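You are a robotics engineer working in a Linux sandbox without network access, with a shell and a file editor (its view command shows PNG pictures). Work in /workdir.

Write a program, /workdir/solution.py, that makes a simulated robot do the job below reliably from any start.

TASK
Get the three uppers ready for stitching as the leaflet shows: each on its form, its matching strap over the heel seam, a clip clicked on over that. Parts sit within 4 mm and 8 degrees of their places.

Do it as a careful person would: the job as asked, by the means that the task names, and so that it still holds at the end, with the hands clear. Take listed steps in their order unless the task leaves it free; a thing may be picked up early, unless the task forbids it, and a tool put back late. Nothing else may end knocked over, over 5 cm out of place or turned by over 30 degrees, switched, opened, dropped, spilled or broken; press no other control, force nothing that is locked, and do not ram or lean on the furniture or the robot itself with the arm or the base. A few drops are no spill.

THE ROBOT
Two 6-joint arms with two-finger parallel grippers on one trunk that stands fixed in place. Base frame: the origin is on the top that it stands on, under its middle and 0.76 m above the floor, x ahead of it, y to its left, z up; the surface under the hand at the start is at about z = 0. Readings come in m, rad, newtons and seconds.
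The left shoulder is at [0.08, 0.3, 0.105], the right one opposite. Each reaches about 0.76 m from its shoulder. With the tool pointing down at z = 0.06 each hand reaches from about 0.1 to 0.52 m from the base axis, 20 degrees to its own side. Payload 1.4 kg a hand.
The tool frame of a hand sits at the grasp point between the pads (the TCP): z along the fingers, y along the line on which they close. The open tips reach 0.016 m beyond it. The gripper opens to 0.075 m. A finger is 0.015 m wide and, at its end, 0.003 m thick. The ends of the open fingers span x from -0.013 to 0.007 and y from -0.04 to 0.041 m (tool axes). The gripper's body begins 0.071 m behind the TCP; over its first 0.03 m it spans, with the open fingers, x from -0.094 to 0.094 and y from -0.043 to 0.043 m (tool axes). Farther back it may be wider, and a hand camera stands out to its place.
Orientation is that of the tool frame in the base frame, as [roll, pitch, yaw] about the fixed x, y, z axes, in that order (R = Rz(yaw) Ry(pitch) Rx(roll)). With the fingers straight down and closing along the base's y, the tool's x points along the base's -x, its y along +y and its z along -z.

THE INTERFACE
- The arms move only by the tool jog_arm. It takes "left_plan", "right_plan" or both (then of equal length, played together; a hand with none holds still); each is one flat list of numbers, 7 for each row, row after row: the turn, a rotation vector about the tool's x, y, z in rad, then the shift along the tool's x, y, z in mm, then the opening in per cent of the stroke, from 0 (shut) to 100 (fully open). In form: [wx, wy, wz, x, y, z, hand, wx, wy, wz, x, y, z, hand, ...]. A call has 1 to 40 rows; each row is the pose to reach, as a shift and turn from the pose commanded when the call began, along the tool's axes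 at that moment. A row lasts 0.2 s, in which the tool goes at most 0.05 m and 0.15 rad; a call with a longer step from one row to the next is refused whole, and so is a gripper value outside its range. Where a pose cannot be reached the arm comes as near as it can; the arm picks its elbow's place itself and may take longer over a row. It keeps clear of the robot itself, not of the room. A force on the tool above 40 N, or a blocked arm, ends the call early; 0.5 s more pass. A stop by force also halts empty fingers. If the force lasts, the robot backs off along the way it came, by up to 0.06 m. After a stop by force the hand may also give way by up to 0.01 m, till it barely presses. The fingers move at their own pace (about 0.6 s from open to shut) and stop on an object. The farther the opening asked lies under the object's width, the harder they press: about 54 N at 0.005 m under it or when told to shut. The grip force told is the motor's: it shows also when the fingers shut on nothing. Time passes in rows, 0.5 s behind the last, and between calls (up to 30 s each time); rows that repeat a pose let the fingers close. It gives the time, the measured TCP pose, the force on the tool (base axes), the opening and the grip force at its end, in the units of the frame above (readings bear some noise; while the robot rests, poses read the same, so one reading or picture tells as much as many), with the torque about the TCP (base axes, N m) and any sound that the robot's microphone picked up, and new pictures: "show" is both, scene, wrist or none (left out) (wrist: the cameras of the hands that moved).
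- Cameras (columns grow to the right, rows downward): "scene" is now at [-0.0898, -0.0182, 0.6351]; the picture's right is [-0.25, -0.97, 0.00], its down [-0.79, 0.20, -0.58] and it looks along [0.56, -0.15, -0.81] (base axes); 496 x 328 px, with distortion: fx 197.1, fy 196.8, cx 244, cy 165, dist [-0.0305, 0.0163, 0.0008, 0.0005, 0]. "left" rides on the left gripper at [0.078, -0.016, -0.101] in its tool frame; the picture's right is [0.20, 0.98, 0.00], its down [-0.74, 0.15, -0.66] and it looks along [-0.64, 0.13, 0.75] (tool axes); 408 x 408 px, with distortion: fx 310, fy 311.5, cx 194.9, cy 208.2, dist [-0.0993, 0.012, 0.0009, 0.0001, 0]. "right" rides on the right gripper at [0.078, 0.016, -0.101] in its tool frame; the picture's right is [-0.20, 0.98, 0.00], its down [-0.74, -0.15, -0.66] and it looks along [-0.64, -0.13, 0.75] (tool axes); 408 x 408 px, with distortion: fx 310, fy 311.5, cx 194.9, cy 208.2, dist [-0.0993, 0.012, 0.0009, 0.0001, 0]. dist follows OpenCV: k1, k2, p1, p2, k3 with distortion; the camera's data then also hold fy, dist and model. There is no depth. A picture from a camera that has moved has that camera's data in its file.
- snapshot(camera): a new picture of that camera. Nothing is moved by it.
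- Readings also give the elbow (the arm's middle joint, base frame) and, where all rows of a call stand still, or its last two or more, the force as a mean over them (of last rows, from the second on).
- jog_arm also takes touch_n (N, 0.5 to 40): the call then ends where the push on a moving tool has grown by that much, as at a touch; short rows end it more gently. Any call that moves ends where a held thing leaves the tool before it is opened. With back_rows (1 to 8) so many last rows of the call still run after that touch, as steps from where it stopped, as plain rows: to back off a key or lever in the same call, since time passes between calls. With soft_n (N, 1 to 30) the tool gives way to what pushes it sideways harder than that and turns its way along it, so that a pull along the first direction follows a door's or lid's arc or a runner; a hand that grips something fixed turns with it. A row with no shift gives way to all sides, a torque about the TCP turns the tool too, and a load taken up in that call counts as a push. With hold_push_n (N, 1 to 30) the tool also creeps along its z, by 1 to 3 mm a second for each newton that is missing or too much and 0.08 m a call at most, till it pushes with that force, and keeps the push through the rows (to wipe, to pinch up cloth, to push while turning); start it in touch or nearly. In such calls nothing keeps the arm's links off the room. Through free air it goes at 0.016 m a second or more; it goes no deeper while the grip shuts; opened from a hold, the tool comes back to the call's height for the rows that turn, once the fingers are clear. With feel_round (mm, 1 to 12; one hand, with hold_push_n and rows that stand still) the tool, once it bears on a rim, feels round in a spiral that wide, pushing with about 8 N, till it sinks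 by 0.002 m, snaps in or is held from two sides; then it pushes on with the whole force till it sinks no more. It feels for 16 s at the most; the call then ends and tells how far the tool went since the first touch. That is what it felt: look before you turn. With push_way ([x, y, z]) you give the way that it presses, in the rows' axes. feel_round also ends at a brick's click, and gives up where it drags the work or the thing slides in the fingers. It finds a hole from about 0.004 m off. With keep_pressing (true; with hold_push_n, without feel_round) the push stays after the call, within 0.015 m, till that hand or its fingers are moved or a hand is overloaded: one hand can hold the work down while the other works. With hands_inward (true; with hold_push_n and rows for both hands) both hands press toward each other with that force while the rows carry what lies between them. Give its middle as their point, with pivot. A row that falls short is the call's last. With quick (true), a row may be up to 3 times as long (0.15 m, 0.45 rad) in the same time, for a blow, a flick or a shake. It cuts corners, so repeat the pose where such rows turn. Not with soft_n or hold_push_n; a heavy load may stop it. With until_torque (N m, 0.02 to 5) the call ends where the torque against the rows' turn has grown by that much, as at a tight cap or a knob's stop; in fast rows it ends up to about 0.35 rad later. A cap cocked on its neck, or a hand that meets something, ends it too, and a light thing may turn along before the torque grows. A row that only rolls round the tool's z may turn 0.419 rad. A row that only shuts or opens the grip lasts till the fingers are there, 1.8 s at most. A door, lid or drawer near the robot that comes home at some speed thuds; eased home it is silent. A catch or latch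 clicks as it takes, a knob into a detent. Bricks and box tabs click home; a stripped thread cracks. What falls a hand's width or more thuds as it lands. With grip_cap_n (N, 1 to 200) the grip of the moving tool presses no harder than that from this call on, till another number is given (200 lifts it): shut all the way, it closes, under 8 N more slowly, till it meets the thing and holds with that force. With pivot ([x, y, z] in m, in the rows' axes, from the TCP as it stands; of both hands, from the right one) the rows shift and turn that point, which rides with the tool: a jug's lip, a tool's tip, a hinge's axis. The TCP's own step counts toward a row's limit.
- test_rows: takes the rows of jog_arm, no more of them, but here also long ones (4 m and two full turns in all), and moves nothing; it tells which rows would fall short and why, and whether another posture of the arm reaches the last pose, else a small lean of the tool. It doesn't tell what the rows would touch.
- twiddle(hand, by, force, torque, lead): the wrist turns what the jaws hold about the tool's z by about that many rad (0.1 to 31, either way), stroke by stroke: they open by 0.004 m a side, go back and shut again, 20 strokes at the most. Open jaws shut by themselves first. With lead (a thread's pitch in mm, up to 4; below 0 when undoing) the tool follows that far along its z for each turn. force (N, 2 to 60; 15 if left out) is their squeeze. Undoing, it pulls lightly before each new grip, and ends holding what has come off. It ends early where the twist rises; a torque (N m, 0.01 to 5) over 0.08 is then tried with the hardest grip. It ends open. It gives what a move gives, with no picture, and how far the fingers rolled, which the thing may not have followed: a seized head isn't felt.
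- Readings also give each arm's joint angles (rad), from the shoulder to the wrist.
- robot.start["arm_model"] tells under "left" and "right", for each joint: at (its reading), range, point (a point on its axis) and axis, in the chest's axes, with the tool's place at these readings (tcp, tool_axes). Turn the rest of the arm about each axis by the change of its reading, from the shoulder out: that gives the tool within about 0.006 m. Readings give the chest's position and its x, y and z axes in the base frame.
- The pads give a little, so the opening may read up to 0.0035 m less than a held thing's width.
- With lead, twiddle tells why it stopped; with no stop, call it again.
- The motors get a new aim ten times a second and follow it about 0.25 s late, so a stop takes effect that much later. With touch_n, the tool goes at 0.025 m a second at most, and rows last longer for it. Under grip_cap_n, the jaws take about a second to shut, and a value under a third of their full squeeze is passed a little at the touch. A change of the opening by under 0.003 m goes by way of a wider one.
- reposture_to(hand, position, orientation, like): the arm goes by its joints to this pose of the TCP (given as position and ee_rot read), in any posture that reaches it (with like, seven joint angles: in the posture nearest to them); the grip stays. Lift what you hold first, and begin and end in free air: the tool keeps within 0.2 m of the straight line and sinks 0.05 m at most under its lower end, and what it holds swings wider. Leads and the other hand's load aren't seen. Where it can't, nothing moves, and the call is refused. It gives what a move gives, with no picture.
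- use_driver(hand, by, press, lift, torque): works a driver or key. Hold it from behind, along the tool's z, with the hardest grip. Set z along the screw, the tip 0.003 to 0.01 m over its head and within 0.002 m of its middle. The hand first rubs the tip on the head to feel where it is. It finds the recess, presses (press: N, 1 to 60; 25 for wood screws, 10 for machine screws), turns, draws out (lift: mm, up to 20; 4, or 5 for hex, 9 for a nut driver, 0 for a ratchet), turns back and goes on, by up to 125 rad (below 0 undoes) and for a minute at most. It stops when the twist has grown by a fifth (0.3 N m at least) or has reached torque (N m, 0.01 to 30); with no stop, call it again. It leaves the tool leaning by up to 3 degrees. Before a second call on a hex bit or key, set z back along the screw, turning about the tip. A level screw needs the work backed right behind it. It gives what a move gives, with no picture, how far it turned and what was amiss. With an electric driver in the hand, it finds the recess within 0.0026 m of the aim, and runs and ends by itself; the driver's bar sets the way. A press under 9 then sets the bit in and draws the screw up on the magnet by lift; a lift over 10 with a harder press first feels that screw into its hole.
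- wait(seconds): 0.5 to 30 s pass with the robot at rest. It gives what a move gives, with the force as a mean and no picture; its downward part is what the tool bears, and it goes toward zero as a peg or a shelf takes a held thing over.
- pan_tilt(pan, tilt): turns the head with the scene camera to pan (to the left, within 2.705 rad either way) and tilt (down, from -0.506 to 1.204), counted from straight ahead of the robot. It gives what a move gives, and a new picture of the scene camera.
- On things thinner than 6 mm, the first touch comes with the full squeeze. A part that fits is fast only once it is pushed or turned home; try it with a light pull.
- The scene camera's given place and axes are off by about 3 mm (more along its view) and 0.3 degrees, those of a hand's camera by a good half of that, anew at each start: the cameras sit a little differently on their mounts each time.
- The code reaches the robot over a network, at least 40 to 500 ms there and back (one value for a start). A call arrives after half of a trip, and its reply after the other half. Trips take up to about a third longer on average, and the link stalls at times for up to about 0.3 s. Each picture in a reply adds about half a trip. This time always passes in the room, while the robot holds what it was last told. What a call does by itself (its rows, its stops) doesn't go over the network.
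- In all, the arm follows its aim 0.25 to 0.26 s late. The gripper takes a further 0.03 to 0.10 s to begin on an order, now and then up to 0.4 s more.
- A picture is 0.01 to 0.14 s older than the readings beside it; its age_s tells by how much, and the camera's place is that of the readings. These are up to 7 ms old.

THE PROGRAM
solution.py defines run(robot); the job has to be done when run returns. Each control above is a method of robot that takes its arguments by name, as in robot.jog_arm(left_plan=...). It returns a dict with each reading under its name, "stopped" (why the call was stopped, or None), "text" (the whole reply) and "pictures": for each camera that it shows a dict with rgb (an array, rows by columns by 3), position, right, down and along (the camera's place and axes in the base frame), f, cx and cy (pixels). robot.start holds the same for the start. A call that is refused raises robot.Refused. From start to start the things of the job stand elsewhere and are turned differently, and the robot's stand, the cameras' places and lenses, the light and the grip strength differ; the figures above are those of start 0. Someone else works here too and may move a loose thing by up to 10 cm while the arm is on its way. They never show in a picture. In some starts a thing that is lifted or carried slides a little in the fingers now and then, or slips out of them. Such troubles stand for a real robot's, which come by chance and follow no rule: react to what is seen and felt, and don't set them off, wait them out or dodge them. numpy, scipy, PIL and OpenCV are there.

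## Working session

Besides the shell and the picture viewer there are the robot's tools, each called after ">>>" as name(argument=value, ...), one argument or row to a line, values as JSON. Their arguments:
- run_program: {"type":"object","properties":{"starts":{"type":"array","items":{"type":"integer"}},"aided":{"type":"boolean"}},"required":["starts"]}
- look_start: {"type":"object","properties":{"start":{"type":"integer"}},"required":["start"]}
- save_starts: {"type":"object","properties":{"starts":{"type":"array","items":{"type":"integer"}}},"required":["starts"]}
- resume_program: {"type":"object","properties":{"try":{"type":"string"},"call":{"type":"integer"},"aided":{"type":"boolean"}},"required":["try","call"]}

Start 0 reads:
time: 0.0
left_position: [0.3922, 0.2965, 0.1185]
left_ee_rot: [-3.138, -0.03, 3.142]
left_wrist_force: [-0.1, 0.0, -0.2]
left_wrist_torque: [-0.03, -0.01, 0.0]
left_grip_width: 0.0749
left_finger_force: 0.0
left_joint angles: [0.007, 0.436, 0.0, 1.323, 1.412, 1.567, 0.007]
left_elbow: [0.1926, 0.2977, 0.3438]
right_position: [0.3973, -0.2967, 0.1224]
right_ee_rot: [3.135, -0.022, -3.133]
right_wrist_force: [0.2, 0.2, 0.3]
right_wrist_torque: [0.0, 0.01, 0.05]
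right_grip_width: 0.075
right_finger_force: 0.1
right_joint angles: [0.007, 0.452, 0.0, 1.285, 1.428, 1.564, -0.002]
right_elbow: [0.1948, -0.3004, 0.342]
chest position: [0.0002, -0.0001, 0.1049]
chest axes: [[1.0, 0.0, 0.0], [0.0, 1.0, 0.0], [0.0, 0.0, 1.0]]
head pan, tilt: [-0.255, 0.953]
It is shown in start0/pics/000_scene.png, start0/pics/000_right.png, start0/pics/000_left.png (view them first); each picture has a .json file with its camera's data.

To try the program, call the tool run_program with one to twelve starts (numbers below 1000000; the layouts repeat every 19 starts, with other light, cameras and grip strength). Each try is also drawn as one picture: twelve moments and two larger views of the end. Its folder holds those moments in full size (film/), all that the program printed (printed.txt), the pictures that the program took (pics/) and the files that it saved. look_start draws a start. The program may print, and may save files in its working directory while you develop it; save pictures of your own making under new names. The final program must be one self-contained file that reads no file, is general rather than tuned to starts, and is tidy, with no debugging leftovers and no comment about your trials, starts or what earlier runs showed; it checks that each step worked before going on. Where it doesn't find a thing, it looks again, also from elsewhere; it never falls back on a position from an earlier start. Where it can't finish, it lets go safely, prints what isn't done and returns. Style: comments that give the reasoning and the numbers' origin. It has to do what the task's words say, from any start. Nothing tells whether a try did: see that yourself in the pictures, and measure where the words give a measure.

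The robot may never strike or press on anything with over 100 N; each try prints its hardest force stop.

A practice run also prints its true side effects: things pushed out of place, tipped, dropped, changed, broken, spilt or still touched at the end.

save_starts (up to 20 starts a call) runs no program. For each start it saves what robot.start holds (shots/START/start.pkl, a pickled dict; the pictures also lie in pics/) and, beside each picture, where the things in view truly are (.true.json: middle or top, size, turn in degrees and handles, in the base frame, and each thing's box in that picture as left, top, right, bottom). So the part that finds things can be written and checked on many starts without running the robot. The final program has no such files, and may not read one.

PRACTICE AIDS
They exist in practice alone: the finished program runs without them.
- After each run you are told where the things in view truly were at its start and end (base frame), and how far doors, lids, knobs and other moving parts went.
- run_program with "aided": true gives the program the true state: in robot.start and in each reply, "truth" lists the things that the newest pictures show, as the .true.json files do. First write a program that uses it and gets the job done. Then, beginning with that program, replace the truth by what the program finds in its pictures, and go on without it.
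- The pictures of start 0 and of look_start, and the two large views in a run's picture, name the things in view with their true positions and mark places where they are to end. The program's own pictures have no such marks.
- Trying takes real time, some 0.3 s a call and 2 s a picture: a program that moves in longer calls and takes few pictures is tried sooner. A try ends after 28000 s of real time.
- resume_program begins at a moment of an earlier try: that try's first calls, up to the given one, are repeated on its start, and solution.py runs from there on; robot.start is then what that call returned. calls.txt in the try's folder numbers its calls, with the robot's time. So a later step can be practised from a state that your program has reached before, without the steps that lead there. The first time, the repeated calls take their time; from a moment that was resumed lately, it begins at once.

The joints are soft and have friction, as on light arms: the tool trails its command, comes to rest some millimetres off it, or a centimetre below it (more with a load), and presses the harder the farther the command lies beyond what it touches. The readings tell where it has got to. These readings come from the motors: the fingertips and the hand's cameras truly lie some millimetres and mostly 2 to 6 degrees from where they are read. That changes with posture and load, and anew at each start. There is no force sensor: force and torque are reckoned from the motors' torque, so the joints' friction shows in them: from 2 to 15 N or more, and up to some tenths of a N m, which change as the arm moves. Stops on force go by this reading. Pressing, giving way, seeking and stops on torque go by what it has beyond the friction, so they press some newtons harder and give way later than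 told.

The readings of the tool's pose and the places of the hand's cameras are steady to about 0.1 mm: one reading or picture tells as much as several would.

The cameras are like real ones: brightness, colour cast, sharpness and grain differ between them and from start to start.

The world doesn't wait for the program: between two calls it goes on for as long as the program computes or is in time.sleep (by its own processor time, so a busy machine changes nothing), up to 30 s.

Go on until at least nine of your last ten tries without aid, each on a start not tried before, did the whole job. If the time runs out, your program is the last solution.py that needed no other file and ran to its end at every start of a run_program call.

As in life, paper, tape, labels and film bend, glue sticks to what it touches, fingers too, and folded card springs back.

```bash
cd /workdir; ls -laR . | head -50; cat start0/pics/*.json
```

```text
.:
total 16
drwxr-xr-x  4 agent agent 4096 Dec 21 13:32 .
drwxr-xr-x 22 root  root  4096 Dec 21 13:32 ..
drwxr-xr-x  2 agent agent 4096 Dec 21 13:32 pics
drwxr-xr-x  3 agent agent 4096 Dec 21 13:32 start0

./pics:
total 8
drwxr-xr-x 2 agent agent 4096 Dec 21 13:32 .
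drwxr-xr-x 4 agent agent 4096 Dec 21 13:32 ..

./start0:
total 12
drwxr-xr-x 3 agent agent 4096 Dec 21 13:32 .
drwxr-xr-x 4 agent agent 4096 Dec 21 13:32 ..
drwxr-xr-x 2 agent agent 4096 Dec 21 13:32 pics

./start0/pics:
total 596
drwxr-xr-x 2 agent agent   4096 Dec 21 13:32 .
drwxr-xr-x 3 agent agent   4096 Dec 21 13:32 ..
-rw-r--r-- 1 agent agent    273 Jan  1  1970 000_left.json
-rw-r--r-- 1 agent agent 173249 Jan  1  1970 000_left.png
-rw-r--r-- 1 agent agent    276 Jan  1  1970 000_right.json
-rw-r--r-- 1 agent agent 180738 Jan  1  1970 000_right.png
-rw-r--r-- 1 agent agent    276 Jan  1  1970 000_scene.json
-rw-r--r-- 1 agent agent 225758 Jan  1  1970 000_scene.png
{"position": [0.3171, 0.281, 0.2226], "right": [-0.2037, 0.979, 0.0019], "down": [0.7587, 0.1567, 0.6323], "along": [0.6187, 0.1302, -0.7747], "f": 310.0, "cx": 194.9, "cy": 208.2, "fy": 311.5, "dist": [-0.0993, 0.012, 0.0009, 0.0001, 0], "model": "radial", "age_s": 0.026}{"position": [0.323, -0.2822, 0.2247], "right": [0.1941, 0.9809, 0.0005], "down": [0.7557, -0.1498, 0.6375], "along": [0.6255, -0.1233, -0.7704], "f": 310.0, "cx": 194.9, "cy": 208.2, "fy": 311.5, "dist": [-0.0993, 0.012, 0.0009, 0.0001, 0], "model": "radial", "age_s": 0.049}{"position": [-0.0898, -0.0182, 0.6351], "right": [-0.2515, -0.9679, 0.0], "down": [-0.7886, 0.205, -0.5797], "along": [0.561, -0.1458, -0.8148], "f": 197.1, "cx": 244.0, "cy": 165.0, "fy": 196.8, "dist": [-0.0305, 0.0163, 0.0008, 0.0005, 0], "model": "radial", "age_s": 0.05}
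```

View /workdir/start0/pics/000_scene.png

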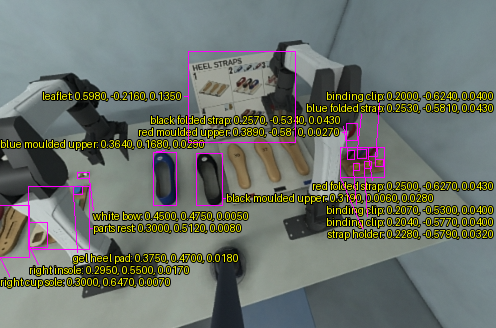

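View /workdir/start0/pics/000_right.png

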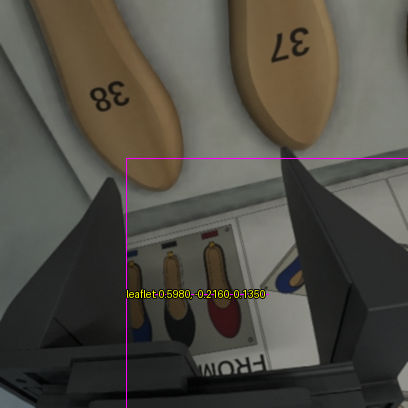

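View /workdir/start0/pics/000_left.png

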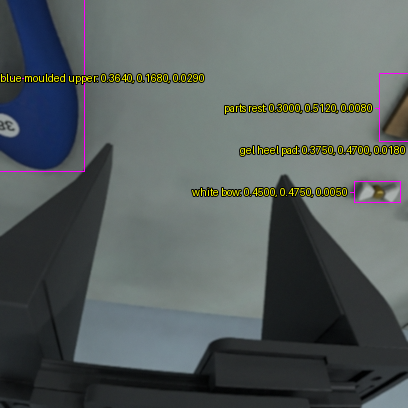

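>>> save_starts(
  starts=[0,1,2,3,4,5,6,7,8,9,10,11,12,13,14,15,16,17,18],
)

```text
shots/0: start.pkl, pics/000_scene.true.json, pics/000_right.true.json, pics/000_left.true.json
shots/1: start.pkl, pics/000_scene.true.json, pics/000_right.true.json, pics/000_left.true.json
shots/2: start.pkl, pics/000_scene.true.json, pics/000_right.true.json, pics/000_left.true.json
shots/3: start.pkl, pics/000_scene.true.json, pics/000_right.true.json, pics/000_left.true.json
shots/4: start.pkl, pics/000_scene.true.json, pics/000_right.true.json, pics/000_left.true.json
shots/5: start.pkl, pics/000_scene.true.json, pics/000_right.true.json, pics/000_left.true.json
shots/6: start.pkl, pics/000_scene.true.json, pics/000_right.true.json, pics/000_left.true.json
shots/7: start.pkl, pics/000_scene.true.json, pics/000_right.true.json, pics/000_left.true.json
shots/8: start.pkl, pics/000_scene.true.json, pics/000_right.true.json, pics/000_left.true.json
shots/9: start.pkl, pics/000_scene.true.json, pics/000_right.true.json, pics/000_left.true.json
shots/10: start.pkl, pics/000_scene.true.json, pics/000_right.true.json, pics/000_left.true.json
shots/11: start.pkl, pics/000_scene.true.json, pics/000_right.true.json, pics/000_left.true.json
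shots/12: start.pkl, pics/000_scene.true.json, pics/000_right.true.json, pics/000_left.true.json
shots/13: start.pkl, pics/000_scene.true.json, pics/000_right.true.json, pics/000_left.true.json
shots/14: start.pkl, pics/000_scene.true.json, pics/000_right.true.json, pics/000_left.true.json
shots/15: start.pkl, pics/000_scene.true.json, pics/000_right.true.json, pics/000_left.true.json
shots/16: start.pkl, pics/000_scene.true.json, pics/000_right.true.json, pics/000_left.true.json
shots/17: start.pkl, pics/000_scene.true.json, pics/000_right.true.json, pics/000_left.true.json
shots/18: start.pkl, pics/000_scene.true.json, pics/000_right.true.json, pics/000_left.true.json
```

>>> look_start(
  start=0,
)

```text
time: 0.0
left_position: [0.3922, 0.2965, 0.1185]
left_ee_rot: [-3.138, -0.03, 3.142]
left_wrist_force: [-0.1, 0.0, -0.2]
left_wrist_torque: [-0.03, -0.01, 0.0]
left_grip_width: 0.0749
left_finger_force: 0.0
left_joint angles: [0.007, 0.436, 0.0, 1.323, 1.412, 1.567, 0.007]
left_elbow: [0.1926, 0.2977, 0.3438]
right_position: [0.3973, -0.2967, 0.1224]
right_ee_rot: [3.135, -0.022, -3.133]
right_wrist_force: [0.2, 0.2, 0.3]
right_wrist_torque: [0.0, 0.01, 0.05]
right_grip_width: 0.075
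right_finger_force: 0.1
right_joint angles: [0.007, 0.452, 0.0, 1.285, 1.428, 1.564, -0.002]
right_elbow: [0.1948, -0.3004, 0.342]
chest position: [0.0002, -0.0001, 0.1049]
chest axes: [[1.0, 0.0, 0.0], [0.0, 1.0, 0.0], [0.0, 0.0, 1.0]]
head pan, tilt: [-0.255, 0.953]
pictures: runs/002_start0/pics/000_scene.png, runs/002_start0/pics/000_right.png, runs/002_start0/pics/000_left.png
```

```bash
cd /workdir; ls -R shots/0 runs; cat shots/0/pics/000_scene.true.json; echo; cat shots/0/pics/000_right.true.json; echo; python3 -c "
import pickle
d=pickle.load(open('shots/0/start.pkl','rb'))
for k,v in d.items():
    if k!='pictures': print(k,repr(v))
print({k:{a:(b if a!='rgb' else b.shape) for a,b in v.items()} for k,v in d['pictures'].items()})
"; nproc; free -g; python3 -V; pip list 2>/dev/null
```

```text
runs:
002_start0

runs/002_start0:
pics

runs/002_start0/pics:
000_left.json
000_left.png
000_right.json
000_right.png
000_scene.json
000_scene.png

shots/0:
pics
start.pkl

shots/0/pics:
000_left.json
000_left.png
000_left.true.json
000_right.json
000_right.png
000_right.true.json
000_scene.json
000_scene.png
000_scene.true.json
{"time_s": 0.0, "things": [{"name": "red moulded upper", "centre": [0.389, -0.581, 0.027], "size": [0.077, 0.232, 0.055], "yaw": -158.0, "tilt": 0, "foot_top_z": [0.0, 0.055], "box": [346, 123, 357, 140]}, {"name": "red folded strap", "centre": [0.25, -0.627, 0.043], "size": [0.015, 0.011, 0.046], "yaw": -94.0, "tilt": 0, "foot_top_z": [0.02, 0.066], "box": [368, 147, 377, 156]}, {"name": "black moulded upper", "centre": [0.319, 0.006, 0.028], "size": [0.079, 0.238, 0.056], "yaw": -88.0, "tilt": 0, "foot_top_z": [0.0, 0.056], "box": [196, 153, 222, 205]}, {"name": "black folded strap", "centre": [0.257, -0.534, 0.043], "size": [0.015, 0.011, 0.046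], "yaw": -94.0, "tilt": 0, "foot_top_z": [0.02, 0.066], "box": [347, 150, 354, 159]}, {"name": "blue moulded upper", "centre": [0.364, 0.168, 0.029], "size": [0.081, 0.245, 0.058], "yaw": -85.0, "tilt": 0, "foot_top_z": [0.0, 0.058], "box": [153, 152, 176, 205]}, {"name": "blue folded strap", "centre": [0.253, -0.581, 0.043], "size": [0.015, 0.011, 0.046], "yaw": -94.0, "tilt": 0, "foot_top_z": [0.02, 0.066], "box": [357, 149, 366, 158]}, {"name": "binding clip", "centre": [0.207, -0.53, 0.04], "size": [0.013, 0.017, 0.031], "yaw": -94.0, "tilt": 0, "foot_top_z": [0.024, 0.055], "box": [353, 163, 359, 170]}, {"name": "binding clip", "centre": [0.204, -0.577, 0.04], "size": [0.013, 0.017, 0.031], "yaw": -94.0, "tilt": 0, "foot_top_z": [0.024, 0.055], "box": [364, 161, 371, 168]}, {"name": "binding clip", "centre": [0.2, -0.624, 0.04], "size": [0.013, 0.017, 0.031], "yaw": -94.0, "tilt": 0, "foot_top_z": [0.024, 0.055], "box": [375, 159, 383, 166]}, {"name": "gel heel pad", "centre": [0.375, 0.47, 0.018], "size": [0.023, 0.029, 0.006], "yaw": -90.0, "tilt": 0, "foot_top_z": [0.015, 0.021], "box": [73, 186, 82, 194]}, {"name": "leaflet", "centre": [0.598, -0.216, 0.135], "size": [0.42, 0.183, 0.27], "yaw": -88.0, "tilt": 0, "foot_top_z": [0.0, 0.27], "box": [188, 51, 295, 142]}, {"name": "white bow", "centre": [0.45, 0.475, 0.005], "size": [0.038, 0.018, 0.01], "yaw": -82.0, "tilt": 0, "foot_top_z": [0.0, 0.01], "box": [77, 172, 89, 178]}, {"name": "parts rest", "centre": [0.3, 0.512, 0.008], "size": [0.135, 0.19, 0.015], "yaw": -90.0, "tilt": 0, "foot_top_z": [0.0, 0.015], "box": [28, 186, 89, 249]}, {"name": "right insole", "centre": [0.295, 0.55, 0.017], "size": [0.063, 0.19, 0.003], "yaw": -90.0, "tilt": 0, "foot_top_z": [0.015, 0.018], "box": [29, 222, 47, 247]}, {"name":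 "strap holder", "centre": [0.228, -0.579, 0.032], "size": [0.15, 0.1, 0.064], "yaw": -94.0, "tilt": 0, "foot_top_z": [0.0, 0.064], "box": [340, 147, 384, 177]}, {"name": "right cup sole", "centre": [0.3, 0.647, 0.007], "size": [0.07, 0.197, 0.014], "yaw": -88.0, "tilt": 0, "foot_top_z": [0.0, 0.014], "box": [-10, 205, 29, 257]}]}
{"time_s": 0.0, "things": [{"name": "red moulded upper", "centre": [0.389, -0.581, 0.027], "size": [0.077, 0.232, 0.055], "yaw": -158.0, "tilt": 0, "foot_top_z": [0.0, 0.055]}, {"name": "red folded strap", "centre": [0.25, -0.627, 0.043], "size": [0.015, 0.011, 0.046], "yaw": -94.0, "tilt": 0, "foot_top_z": [0.02, 0.066]}, {"name": "black moulded upper", "centre": [0.319, 0.006, 0.028], "size": [0.079, 0.238, 0.056], "yaw": -88.0, "tilt": 0, "foot_top_z": [0.0, 0.056]}, {"name": "black folded strap", "centre": [0.257, -0.534, 0.043], "size": [0.015, 0.011, 0.046], "yaw": -94.0, "tilt": 0, "foot_top_z": [0.02, 0.066]}, {"name": "blue moulded upper", "centre": [0.364, 0.168, 0.029], "size": [0.081, 0.245, 0.058], "yaw": -85.0, "tilt": 0, "foot_top_z": [0.0, 0.058]}, {"name": "blue folded strap", "centre": [0.253, -0.581, 0.043], "size": [0.015, 0.011, 0.046], "yaw": -94.0, "tilt": 0, "foot_top_z": [0.02, 0.066]}, {"name": "binding clip", "centre": [0.207, -0.53, 0.04], "size": [0.013, 0.017, 0.031], "yaw": -94.0, "tilt": 0, "foot_top_z": [0.024, 0.055]}, {"name": "binding clip", "centre": [0.204, -0.577, 0.04], "size": [0.013, 0.017, 0.031], "yaw": -94.0, "tilt": 0, "foot_top_z": [0.024, 0.055]}, {"name": "binding clip", "centre": [0.2, -0.624, 0.04], "size": [0.013, 0.017, 0.031], "yaw": -94.0, "tilt": 0, "foot_top_z": [0.024, 0.055]}, {"name": "gel heel pad", "centre": [0.375, 0.47, 0.018], "size": [0.023, 0.029, 0.006], "yaw": -90.0, "tilt": 0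, "foot_top_z": [0.015, 0.021]}, {"name": "leaflet", "centre": [0.598, -0.216, 0.135], "size": [0.42, 0.183, 0.27], "yaw": -88.0, "tilt": 0, "foot_top_z": [0.0, 0.27], "box": [126, 158, 419, 433]}, {"name": "white bow", "centre": [0.45, 0.475, 0.005], "size": [0.038, 0.018, 0.01], "yaw": -82.0, "tilt": 0, "foot_top_z": [0.0, 0.01]}, {"name": "parts rest", "centre": [0.3, 0.512, 0.008], "size": [0.135, 0.19, 0.015], "yaw": -90.0, "tilt": 0, "foot_top_z": [0.0, 0.015]}, {"name": "right insole", "centre": [0.295, 0.55, 0.017], "size": [0.063, 0.19, 0.003], "yaw": -90.0, "tilt": 0, "foot_top_z": [0.015, 0.018]}, {"name": "strap holder", "centre": [0.228, -0.579, 0.032], "size": [0.15, 0.1, 0.064], "yaw": -94.0, "tilt": 0, "foot_top_z": [0.0, 0.064]}, {"name": "right cup sole", "centre": [0.3, 0.647, 0.007], "size": [0.07, 0.197, 0.014], "yaw": -88.0, "tilt": 0, "foot_top_z": [0.0, 0.014]}]}
stopped None
text 'time: 0.0\nleft_position: [0.3922, 0.2965, 0.1185]\nleft_ee_rot: [-3.138, -0.03, 3.142]\nleft_wrist_force: [-0.1, 0.0, -0.2]\nleft_wrist_torque: [-0.03, -0.01, 0.0]\nleft_grip_width: 0.0749\nleft_finger_force: 0.0\nleft_joint angles: [0.007, 0.436, 0.0, 1.323, 1.412, 1.567, 0.007]\nleft_elbow: [0.1926, 0.2977, 0.3438]\nright_position: [0.3973, -0.2967, 0.1224]\nright_ee_rot: [3.135, -0.022, -3.133]\nright_wrist_force: [0.2, 0.2, 0.3]\nright_wrist_torque: [0.0, 0.01, 0.05]\nright_grip_width: 0.075\nright_finger_force: 0.1\nright_joint angles: [0.007, 0.452, 0.0, 1.285, 1.428, 1.564, -0.002]\nright_elbow: [0.1948, -0.3004, 0.342]\nchest position: [0.0002, -0.0001, 0.1049]\nchest axes: [[1.0, 0.0, 0.0], [0.0, 1.0, 0.0], [0.0, 0.0, 1.0]]\nhead pan, tilt: [-0.255, 0.953]'
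time 0.0
left_position [0.3922, 0.2965, 0.1185]
left_ee_rot [-3.138, -0.03, 3.142]
left_wrist_force [-0.1, 0.0, -0.2]
left_wrist_torque [-0.03, -0.01, 0.0]
left_grip_width 0.0749
left_finger_force 0.0
left_joint angles [0.007, 0.436, 0.0, 1.323, 1.412, 1.567, 0.007]
left_elbow [0.1926, 0.2977, 0.3438]
right_position [0.3973, -0.2967, 0.1224]
right_ee_rot [3.135, -0.022, -3.133]
right_wrist_force [0.2, 0.2, 0.3]
right_wrist_torque [0.0, 0.01, 0.05]
right_grip_width 0.075
right_finger_force 0.1
right_joint angles [0.007, 0.452, 0.0, 1.285, 1.428, 1.564, -0.002]
right_elbow [0.1948, -0.3004, 0.342]
chest position [0.0002, -0.0001, 0.1049]
chest axes [[1.0, 0.0, 0.0], [0.0, 1.0, 0.0], [0.0, 0.0, 1.0]]
head pan, tilt [-0.255, 0.953]
arm_model {'left': {'at': [0.00733, 0.43633, 0.0, 1.32296, 1.41215, 1.56661, 0.00733], 'range': [[-2.58309, 3.01942], [-1.53589, 2.05949], [0.0, 0.0], [0.03491, 3.05433], [-1.53589, 1.53589], [0.03491, 3.10669], [-2.05949, 2.05949]], 'point': [[0.06, 0.3, -0.0409], [0.08, 0.2998, 0.0], [0.08, 0.2998, 0.0], [0.1916, 0.299, 0.2393], [0.4435, 0.2972, 0.2523], [0.4807, 0.2969, 0.1772], [0.4402, 0.2971, 0.1431]], 'axis': [[0.0, 0.0, -1.0], [0.0073, 1.0, 0.0], [0.0, 0.0, 0.0], [0.0073, 1.0, 0.0], [0.0073, 1.0, 0.0], [0.9995, -0.0073, -0.0299], [0.0299, 0.004, 0.9995]], 'slides': [False, False, False, False, False, False, False], 'tcp': [0.3923, 0.2965, 0.0135], 'tool_axes': [[-0.9996, 0.0001, 0.0299], [0.0, 1.0, -0.004], [-0.0299, -0.004, -0.9995]]}, 'right': {'at': [0.00681, 0.45152, 0.0, 1.28474, 1.42838, 1.56451, -0.00157], 'range': [[-2.58309, 3.01942], [-1.53589, 2.05949], [0.0, 0.0], [0.03491, 3.05433], [-1.53589, 1.53589], [0.03491, 3.10669], [-2.05949, 2.05949]], 'point': [[0.06, -0.3, -0.0409], [0.08, -0.2998, 0.0], [0.08, -0.2998, 0.0], [0.1952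, -0.2991, 0.2376], [0.4467, -0.2973, 0.2564], [0.4845, -0.2971, 0.1815], [0.4442, -0.2972, 0.1471]], 'axis': [[0.0, 0.0, 1.0], [-0.0068, 1.0, 0.0], [0.0, 0.0, 0.0], [-0.0068, 1.0, 0.0], [-0.0068, 1.0, 0.0], [-0.9997, -0.0068, 0.0231], [-0.0231, 0.0061, -0.9997]], 'slides': [False, False, False, False, False, False, False], 'tcp': [0.3972, -0.2967, 0.0172], 'tool_axes': [[-0.9997, -0.0084, 0.0231], [-0.0082, 0.9999, 0.0063], [-0.0231, 0.0061, -0.9997]]}}
{'scene': {'position': array([-0.0898, -0.0182,  0.6351]), 'right': array([-0.2515, -0.9679,  0.    ]), 'down': array([-0.7886,  0.205 , -0.5797]), 'along': array([ 0.561 , -0.1458, -0.8148]), 'f': 197.1, 'cx': 244.0, 'cy': 165.0, 'fy': 196.8, 'dist': array([-0.0305,  0.0163,  0.0008,  0.0005,  0.    ]), 'model': 'radial', 'age_s': 0.05, 'rgb': (328, 496, 3)}, 'right': {'position': array([ 0.323 , -0.2822,  0.2247]), 'right': array([1.941e-01, 9.809e-01, 5.000e-04]), 'down': array([ 0.7557, -0.1498,  0.6375]), 'along': array([ 0.6255, -0.1233, -0.7704]), 'f': 310.0, 'cx': 194.9, 'cy': 208.2, 'fy': 311.5, 'dist': array([-0.0993,  0.012 ,  0.0009,  0.0001,  0.    ]), 'model': 'radial', 'age_s': 0.049, 'rgb': (408, 408, 3)}, 'left': {'position': array([0.3171, 0.281 , 0.2226]), 'right': array([-0.2037,  0.979 ,  0.0019]), 'down': array([0.7587, 0.1567, 0.6323]), 'along': array([ 0.6187,  0.1302, -0.7747]), 'f': 310.0, 'cx': 194.9, 'cy': 208.2, 'fy': 311.5, 'dist': array([-0.0993,  0.012 ,  0.0009,  0.0001,  0.    ]), 'model': 'radial', 'age_s': 0.026, 'rgb': (408, 408, 3)}}
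2
               total        used        free      shared  buff/cache   available
Mem:               3           0           3           0           0           3
Swap:              0           0           0
Python 3.13.15
```

```bash
cd /workdir; python3 -c "
import numpy, scipy, cv2, PIL; print(numpy.__version__, scipy.__version__, cv2.__version__, PIL.__version__)
import importlib
for m in ['matplotlib','sklearn','skimage','torch','numba','mujoco']:
    try: importlib.import_module(m); print(m,'ok')
    except Exception as e: print(m,'no')
"; which gcc g++ cc
mkdir -p v; cat > mont.py <<'E'
import sys,pickle,numpy as np,cv2
from PIL import Image
def mont(ims,cols,scale=1):
    h=max(i.shape[0] for i in ims); w=max(i.shape[1] for i in ims)
    rows=(len(ims)+cols-1)//cols
    o=np.zeros((rows*h,cols*w,3),np.uint8)
    for k,i in enumerate(ims):
        o[k//cols*h:k//cols*h+i.shape[0],k%cols*w:k%cols*w+i.shape[1]]=i
    if scale!=1: o=cv2.resize(o,None,fx=scale,fy=scale,interpolation=cv2.INTER_CUBIC)
    return o
def save(p,a): Image.fromarray(a).save(p)
E
python3 -c "
from mont import *
ims=[pickle.load(open(f'shots/{s}/start.pkl','rb'))['pictures']['scene']['rgb'] for s in range(19)]
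save('v/a.png',mont(ims[:1],1,3))
save('v/b.png',mont(ims[1:10],3))
save('v/c.png',mont(ims[10:19],3))
"
```

```text
2.3.5 1.16.1 4.12.0 12.3.0
matplotlib no
sklearn no
skimage no
torch no
numba no
mujoco okwhich: no gcc in (/usr/local/sbin:/usr/local/bin:/usr/sbin:/usr/bin:/sbin:/bin)
which: no g++ in (/usr/local/sbin:/usr/local/bin:/usr/sbin:/usr/bin:/sbin:/bin)
which: no cc in (/usr/local/sbin:/usr/local/bin:/usr/sbin:/usr/bin:/sbin:/bin)
```

View /workdir/v/a.png

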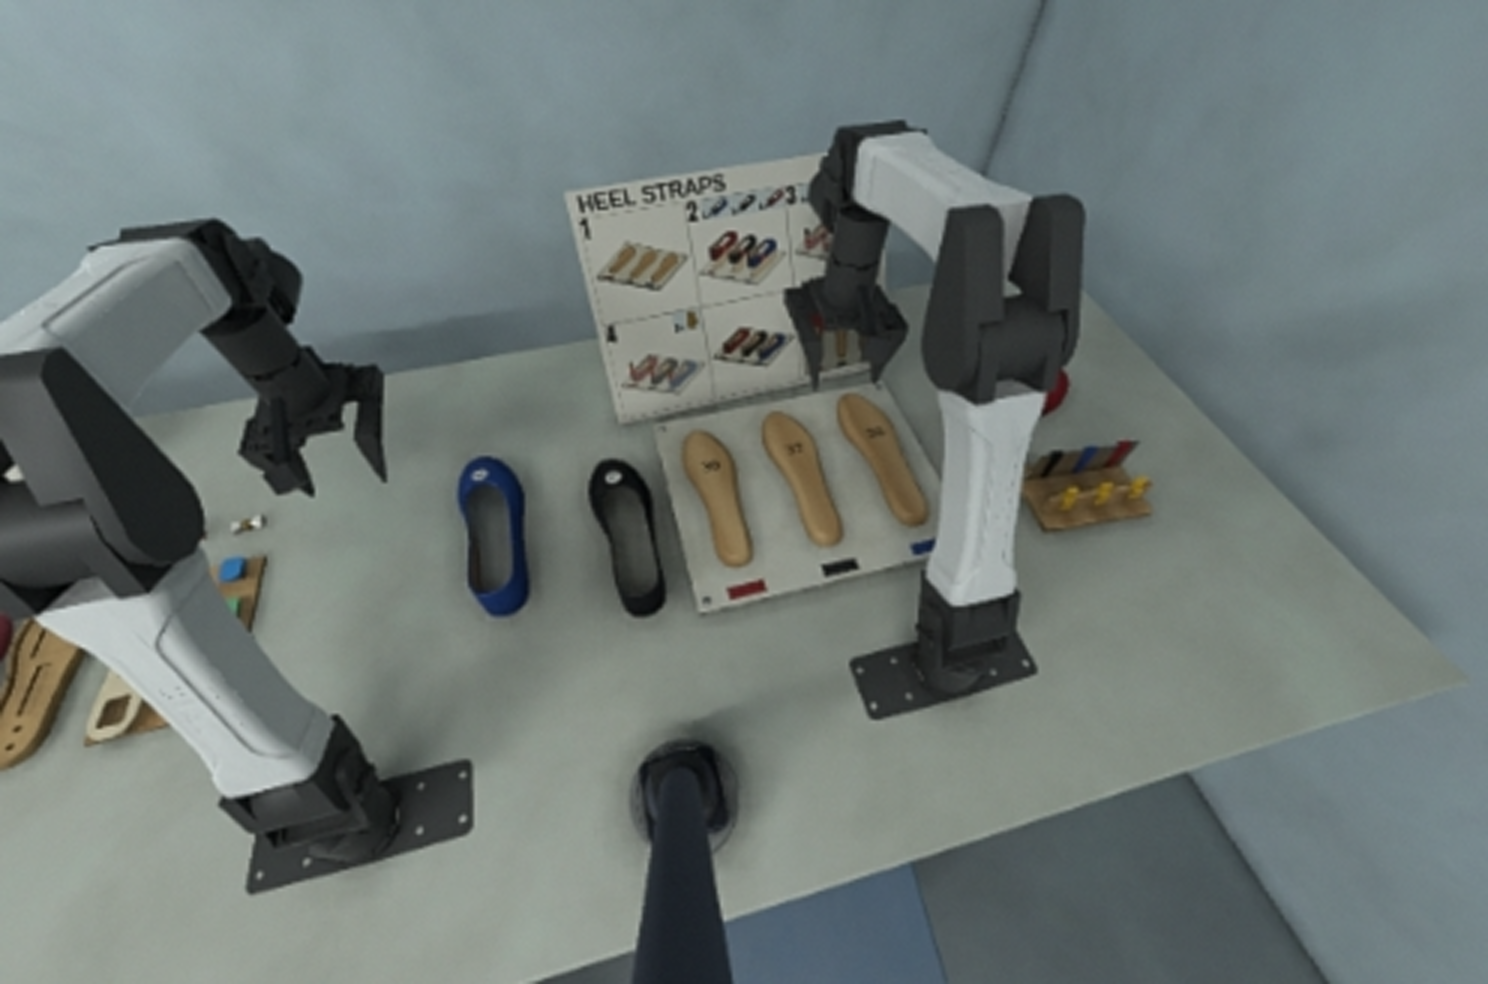

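View /workdir/v/b.png

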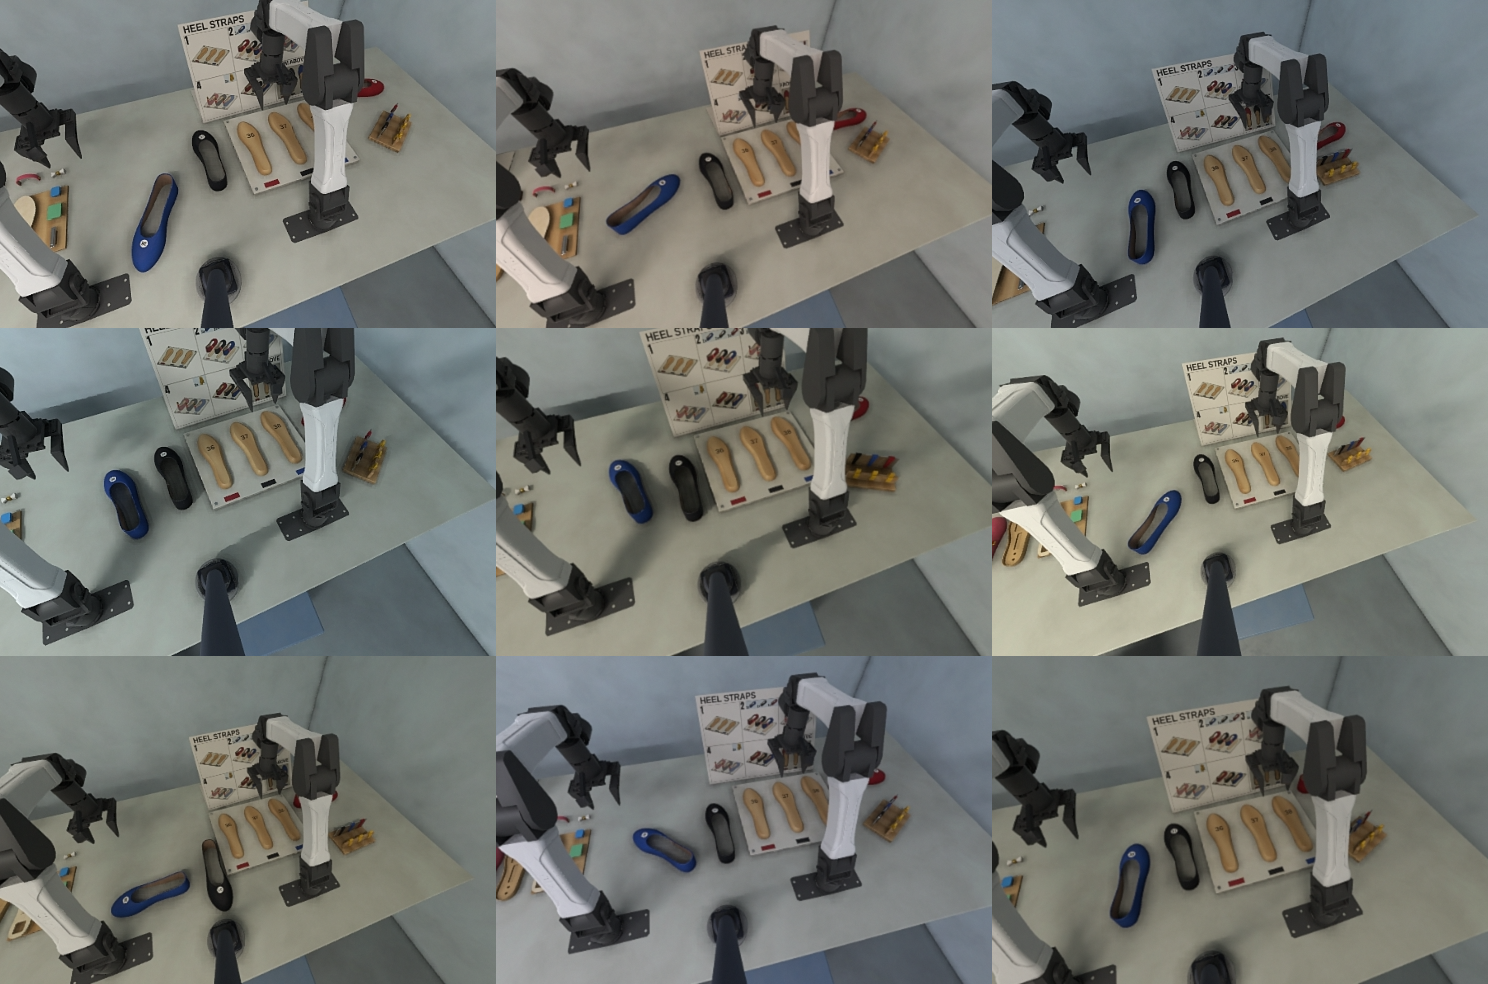

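View /workdir/v/c.png

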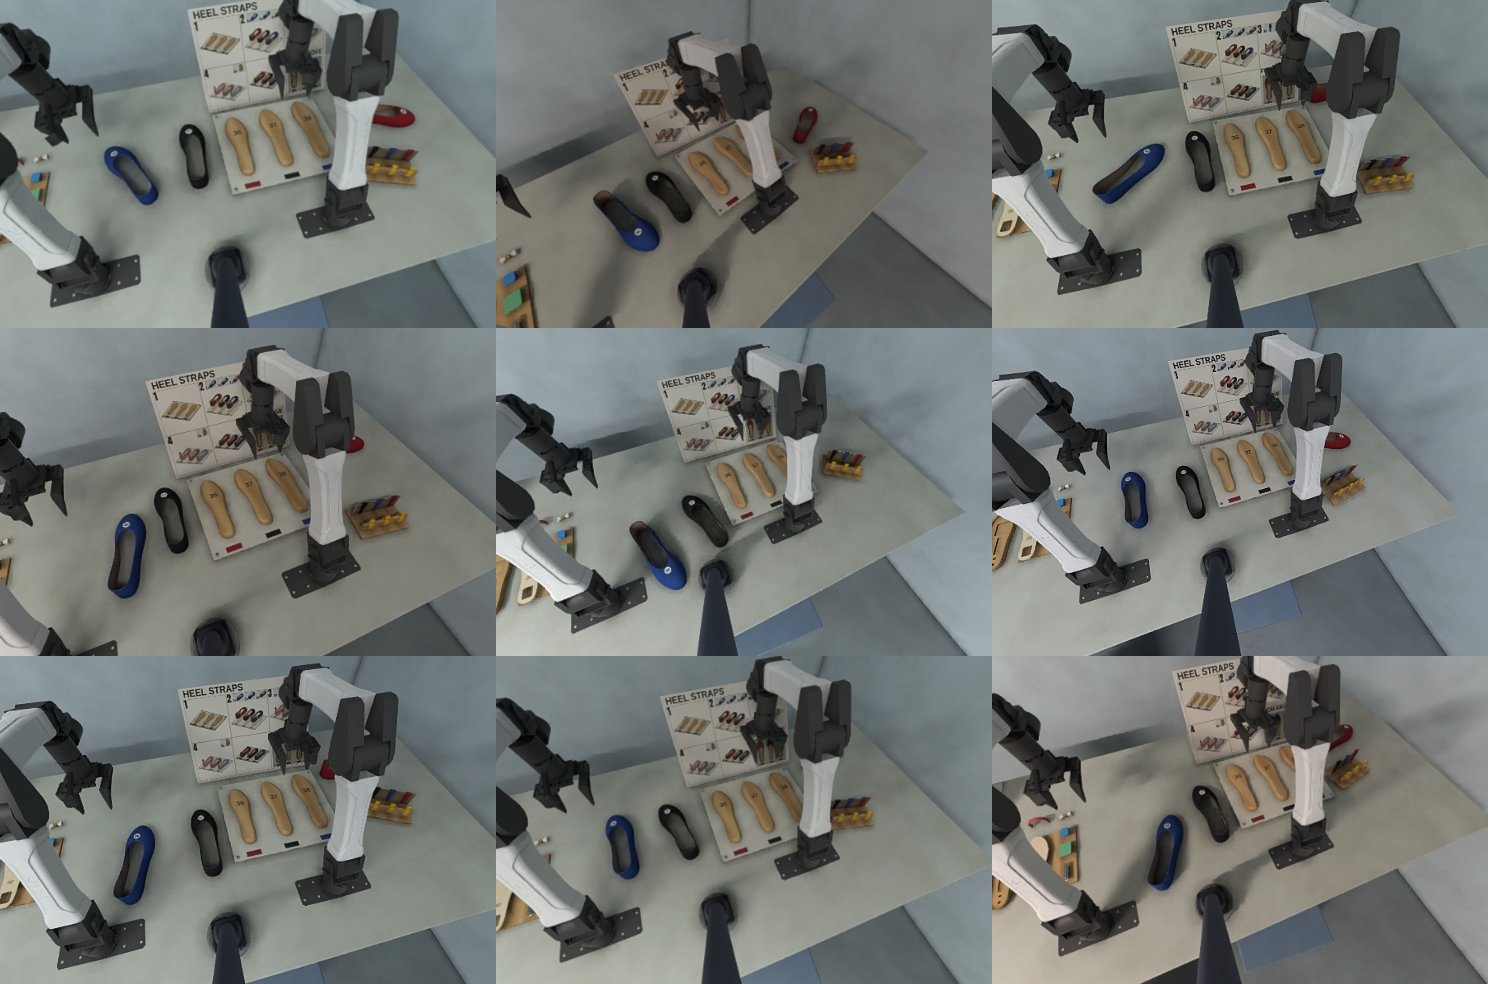

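```bash
cd /workdir; python3 -c "
import json,pickle
for s in range(19):
    t=json.load(open(f'shots/{s}/pics/000_scene.true.json'))['things']
    t2=json.load(open(f'shots/{s}/pics/000_right.true.json'))['things']
    d={}
    for x in t+t2: d.setdefault(x['name'],x)
    print(s,' | '.join(f\"{n.split()[0]} {d[n]['centre'][0]:.3f} {d[n]['centre'][1]:.3f} {d[n]['centre'][2]:.3f} {d[n]['yaw']:.0f}\" if n in d else '-' for n in ['red moulded upper','black moulded upper','blue moulded upper','strap holder','leaflet']))
names=set()
for s in range(19):
    for x in json.load(open(f'shots/{s}/pics/000_scene.true.json'))['things']: names.add((x['name'],tuple(x['size'])))
for n in sorted(names): print(n)
for s in range(19):
    d=pickle.load(open(f'shots/{s}/start.pkl','rb'))
    p=d['pictures']
    print(s,p['scene']['position'],p['scene']['f'],p['scene']['rgb'].shape,p['right']['f'],p['right']['rgb'].shape,d['right_position'],d['head pan, tilt'], d['chest position'])
"
```

```text
0 red 0.389 -0.581 0.027 -158 | black 0.319 0.006 0.028 -88 | blue 0.364 0.168 0.029 -85 | strap 0.228 -0.579 0.032 -94 | leaflet 0.598 -0.216 0.135 -88
1 red 0.467 -0.684 0.027 173 | black 0.351 -0.070 0.028 -89 | blue 0.195 0.117 0.029 61 | - | leaflet 0.593 -0.297 0.135 -89
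2 red 0.405 -0.665 0.027 -177 | black 0.313 -0.087 0.028 -87 | blue 0.298 0.133 0.029 -148 | strap 0.262 -0.675 0.032 -61 | leaflet 0.594 -0.360 0.135 -88
3 red 0.319 -0.593 0.027 -167 | black 0.309 0.016 0.028 -93 | blue 0.229 0.157 0.029 -96 | strap 0.175 -0.524 0.032 -93 | leaflet 0.549 -0.221 0.135 -92
4 red 0.402 -0.553 0.027 -159 | black 0.339 0.019 0.028 -88 | blue 0.308 0.166 0.029 -81 | strap 0.164 -0.550 0.032 -52 | leaflet 0.604 -0.246 0.135 -90
5 red 0.403 -0.593 0.027 -163 | black 0.303 0.012 0.028 -91 | blue 0.346 0.170 0.029 -77 | strap 0.158 -0.515 0.032 -118 | leaflet 0.595 -0.201 0.135 -89
6 red 0.477 -0.633 0.027 -174 | black 0.349 -0.042 0.028 -90 | blue 0.223 0.150 0.029 -129 | - | leaflet 0.606 -0.266 0.135 -90
7 red 0.406 -0.543 0.027 -180 | black 0.197 -0.019 0.028 88 | blue 0.201 0.194 0.029 1 | strap 0.174 -0.554 0.032 -87 | leaflet 0.598 -0.267 0.135 -87
8 red 0.422 -0.599 0.027 172 | black 0.297 -0.030 0.028 -87 | blue 0.269 0.156 0.029 -44 | strap 0.216 -0.595 0.032 -58 | leaflet 0.598 -0.236 0.135 -91
9 red 0.484 -0.551 0.027 -179 | black 0.336 0.010 0.028 -86 | blue 0.288 0.151 0.029 -101 | strap 0.230 -0.521 0.032 -68 | leaflet 0.598 -0.194 0.135 -88
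10 red 0.337 -0.593 0.027 159 | black 0.348 0.025 0.028 -90 | blue 0.329 0.214 0.029 -62 | strap 0.158 -0.503 0.032 -111 | leaflet 0.592 -0.256 0.135 -89
11 red 0.248 -0.675 0.027 -154 | black 0.302 -0.064 0.028 -86 | blue 0.287 0.077 0.029 105 | - | leaflet 0.546 -0.319 0.135 -93
12 red 0.532 -0.549 0.027 -171 | black 0.334 0.008 0.028 -87 | blue 0.332 0.213 0.029 -138 | strap 0.145 -0.528 0.032 -95 | leaflet 0.595 -0.179 0.135 -87
13 red 0.445 -0.597 0.027 166 | black 0.361 0.020 0.028 -90 | blue 0.296 0.147 0.029 -101 | strap 0.135 -0.530 0.032 -98 | leaflet 0.595 -0.235 0.135 -89
14 - | black 0.199 -0.025 0.028 -74 | blue 0.133 0.143 0.029 109 | strap 0.194 -0.609 0.032 -127 | leaflet 0.551 -0.243 0.135 -92
15 red 0.348 -0.568 0.027 160 | black 0.291 0.025 0.028 -86 | blue 0.322 0.221 0.029 -86 | strap 0.132 -0.508 0.032 -80 | leaflet 0.592 -0.234 0.135 -90
16 red 0.437 -0.550 0.027 171 | black 0.280 0.012 0.028 -88 | blue 0.258 0.216 0.029 -100 | strap 0.258 -0.583 0.032 -117 | leaflet 0.606 -0.203 0.135 -90
17 red 0.427 -0.583 0.027 -165 | black 0.295 0.052 0.028 -77 | blue 0.302 0.227 0.029 -83 | strap 0.155 -0.507 0.032 -103 | leaflet 0.549 -0.226 0.135 -90
18 red 0.431 -0.670 0.027 -161 | black 0.286 -0.081 0.028 -87 | blue 0.206 0.082 0.029 -112 | - | leaflet 0.592 -0.312 0.135 -91
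('binding clip', (0.013, 0.017, 0.031))
('black folded strap', (0.015, 0.011, 0.046))
('black moulded upper', (0.079, 0.238, 0.056))
('blue folded strap', (0.015, 0.011, 0.046))
('blue moulded upper', (0.081, 0.245, 0.058))
('forefoot cushion', (0.034, 0.042, 0.004))
('gel heel pad', (0.023, 0.029, 0.006))
('leaflet', (0.42, 0.183, 0.27))
('low heel', (0.046, 0.05, 0.014))
('parts rest', (0.135, 0.19, 0.015))
('red folded strap', (0.015, 0.011, 0.046))
('red moulded upper', (0.077, 0.232, 0.055))
('right cup sole', (0.07, 0.197, 0.014))
('right insole', (0.063, 0.19, 0.003))
('steel shank', (0.012, 0.054, 0.004))
('strap holder', (0.15, 0.1, 0.064))
('white bow', (0.038, 0.018, 0.01))
0 [-0.0898 -0.0182  0.6351] 197.1 (328, 496, 3) 310.0 (408, 408, 3) [0.3973, -0.2967, 0.1224] [-0.255, 0.953] [0.0002, -0.0001, 0.1049]
1 [-0.0941 -0.0235  0.6321] 245.6 (328, 496, 3) 310.0 (408, 408, 3) [0.3967, -0.2964, 0.1219] [-0.344, 0.995] [-0.0001, 0.0001, 0.105]
2 [-0.0912 -0.0249  0.6359] 220.7 (328, 496, 3) 310.0 (408, 408, 3) [0.3983, -0.2966, 0.1221] [-0.347, 0.942] [-0.0, -0.0001, 0.1049]
3 [-0.0926 -0.0272  0.6353] 210.0 (328, 496, 3) 310.0 (408, 408, 3) [0.3964, -0.2967, 0.1219] [-0.382, 0.951] [-0.0, 0.0002, 0.105]
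4 [-0.101  -0.0251  0.6261] 242.2 (328, 496, 3) 310.0 (408, 408, 3) [0.3966, -0.2973, 0.1219] [-0.401, 1.086] [-0.0001, -0.0001, 0.1051]
5 [-0.0983 -0.0219  0.6273] 244.6 (328, 496, 3) 310.0 (408, 408, 3) [0.3971, -0.2973, 0.1216] [-0.34, 1.066] [-0.0002, 0.0, 0.1049]
6 [-0.0956 -0.0198  0.6293] 195.5 (328, 496, 3) 310.0 (408, 408, 3) [0.397, -0.2971, 0.1222] [-0.298, 1.037] [0.0002, -0.0, 0.1049]
7 [-0.0887 -0.0251  0.6391] 194.7 (328, 496, 3) 310.0 (408, 408, 3) [0.3971, -0.2965, 0.1217] [-0.339, 0.899] [-0.0, 0.0001, 0.1052]
8 [-0.0909 -0.015   0.6331] 222.7 (328, 496, 3) 310.0 (408, 408, 3) [0.3972, -0.2965, 0.1223] [-0.213, 0.983] [-0.0001, 0.0, 0.1051]
9 [-0.0873 -0.0221  0.6396] 254.6 (328, 496, 3) 310.0 (408, 408, 3) [0.3973, -0.2965, 0.1219] [-0.295, 0.892] [0.0, 0.0001, 0.105]
10 [-0.0945 -0.0172  0.6297] 250.9 (328, 496, 3) 310.0 (408, 408, 3) [0.3976, -0.2967, 0.1219] [-0.257, 1.03] [-0.0001, 0.0, 0.1051]
11 [-0.1028 -0.0448  0.6353] 212.7 (328, 496, 3) 310.0 (408, 408, 3) [0.3961, -0.2967, 0.122] [-0.665, 0.949] [-0.0001, 0.0, 0.105]
12 [-0.0928 -0.0152  0.6309] 233.0 (328, 496, 3) 310.0 (408, 408, 3) [0.3928, -0.2971, 0.1242] [-0.222, 1.012] [0.0001, -0.0001, 0.105]
13 [-0.0902 -0.028   0.6386] 257.6 (328, 496, 3) 310.0 (408, 408, 3) [0.3971, -0.2968, 0.1222] [-0.38, 0.906] [0.0001, 0.0001, 0.1049]
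14 [-0.0977 -0.0272  0.6299] 195.9 (328, 496, 3) 310.0 (408, 408, 3) [0.3956, -0.2963, 0.1231] [-0.412, 1.026] [-0.0001, 0.0001, 0.1049]
15 [-0.0986 -0.0209  0.6268] 193.7 (328, 496, 3) 310.0 (408, 408, 3) [0.3965, -0.2972, 0.1218] [-0.328, 1.073] [-0.0001, -0.0002, 0.105]
16 [-0.0913 -0.0163  0.6328] 236.8 (328, 496, 3) 310.0 (408, 408, 3) [0.396, -0.2967, 0.1223] [-0.232, 0.984] [0.0, 0.0001, 0.1051]
17 [-0.0964 -0.023   0.6296] 214.4 (328, 496, 3) 310.0 (408, 408, 3) [0.3968, -0.2968, 0.1222] [-0.347, 1.031] [0.0, -0.0, 0.1049]
18 [-0.0994 -0.0238  0.627 ] 218.7 (328, 496, 3) 310.0 (408, 408, 3) [0.3964, -0.2964, 0.122] [-0.375, 1.07] [0.0, 0.0002, 0.1051]
```

```bash
cd /workdir; cat > lib0.py <<'E'
import numpy as np, cv2, time, pickle
from scipy.spatial.transform import Rotation as Rot
def rpy(v): return Rot.from_euler('xyz',v).as_matrix()
def rv(v): return Rot.from_rotvec(v).as_matrix()
def logR(R): return Rot.from_matrix(R).as_rotvec()
DOWN=np.diag([-1.,1,-1])
def ori(yaw=0,pitch=0,roll=0):
    # yaw about base z; pitch>0 tips the fingers outward (away from the robot); degrees
    return rv([0,0,np.radians(yaw)])@rv([0,-np.radians(pitch),0])@rv([np.radians(roll),0,0])@DOWN
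class Arm:
    def __init__(s,robot,side):
        s.r=robot; s.side=side; s.last=robot.start
        s.p,s.R=s.meas(); s.g=100.
    def meas(s):
        return np.array(s.last[s.side+'_position']),rpy(s.last[s.side+'_ee_rot'])
    def rows(s,p,R,g,speed=0.04,rot=0.14):
        d=s.R.T@(np.array(p)-s.p); w=logR(s.R.T@R)
        n=int(max(1,np.ceil(np.linalg.norm(d)/speed),np.ceil(np.linalg.norm(w)/rot)))
        return [list(w*k/n)+list(1000*d*k/n)+[g] for k in range(1,n+1)]
    def go(s,p=None,R=None,g=None,speed=0.04,hold=0,**kw):
        p=s.p if p is None else np.array(p,float); R=s.R if R is None else R; g=s.g if g is None else g
        rows=s.rows(p,R,g,speed); rows+=[rows[-1]]*hold
        s.last=s.r.jog_arm(**{s.side+'_plan':[float(x) for r in rows for x in r]},**kw)
        s.p,s.R,s.g=p,R,g
        return s.last
E
cat > ex1.py <<'E'
def run(robot):
    R=Arm(robot,'right'); L=Arm(robot,'left')
    log=[]
    def rep(a,r):
        print(r['text']); p,Rm=a.meas(); print('ERR',np.round((p-a.p)*1000,1),np.round(np.degrees(logR(Rm@a.R.T)),2)); log.append(r)
    for p,o in [((0.40,-0.22,0.25),ori(10,30)),((0.48,-0.12,0.25),ori(10,25)),((0.48,-0.22,0.25),ori(10,25)),((0.48,-0.33,0.25),ori(10,25)),((0.44,-0.33,0.17),ori(10,25)),((0.44,-0.22,0.17),ori(10,25)),((0.44,-0.12,0.17),ori(10,25)),
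       ((0.3,-0.22,0.2),ori(0,-10)),((0.25,-0.22,0.12),ori(0,0)),((0.25,-0.5,0.15),ori(-60,0)),((0.22,-0.58,0.12),ori(-90,0)),((0.2,-0.58,0.12),ori(0,0))]:
        rep(R,R.go(p,o,hold=2,show='wrist'))
    r=robot.pan_tilt(pan=-0.35,tilt=0.7); print(r['text'])
    pickle.dump(log,open('log.pkl','wb'))
E
cat lib0.py ex1.py > solution.py
```

```text
(no output)
```

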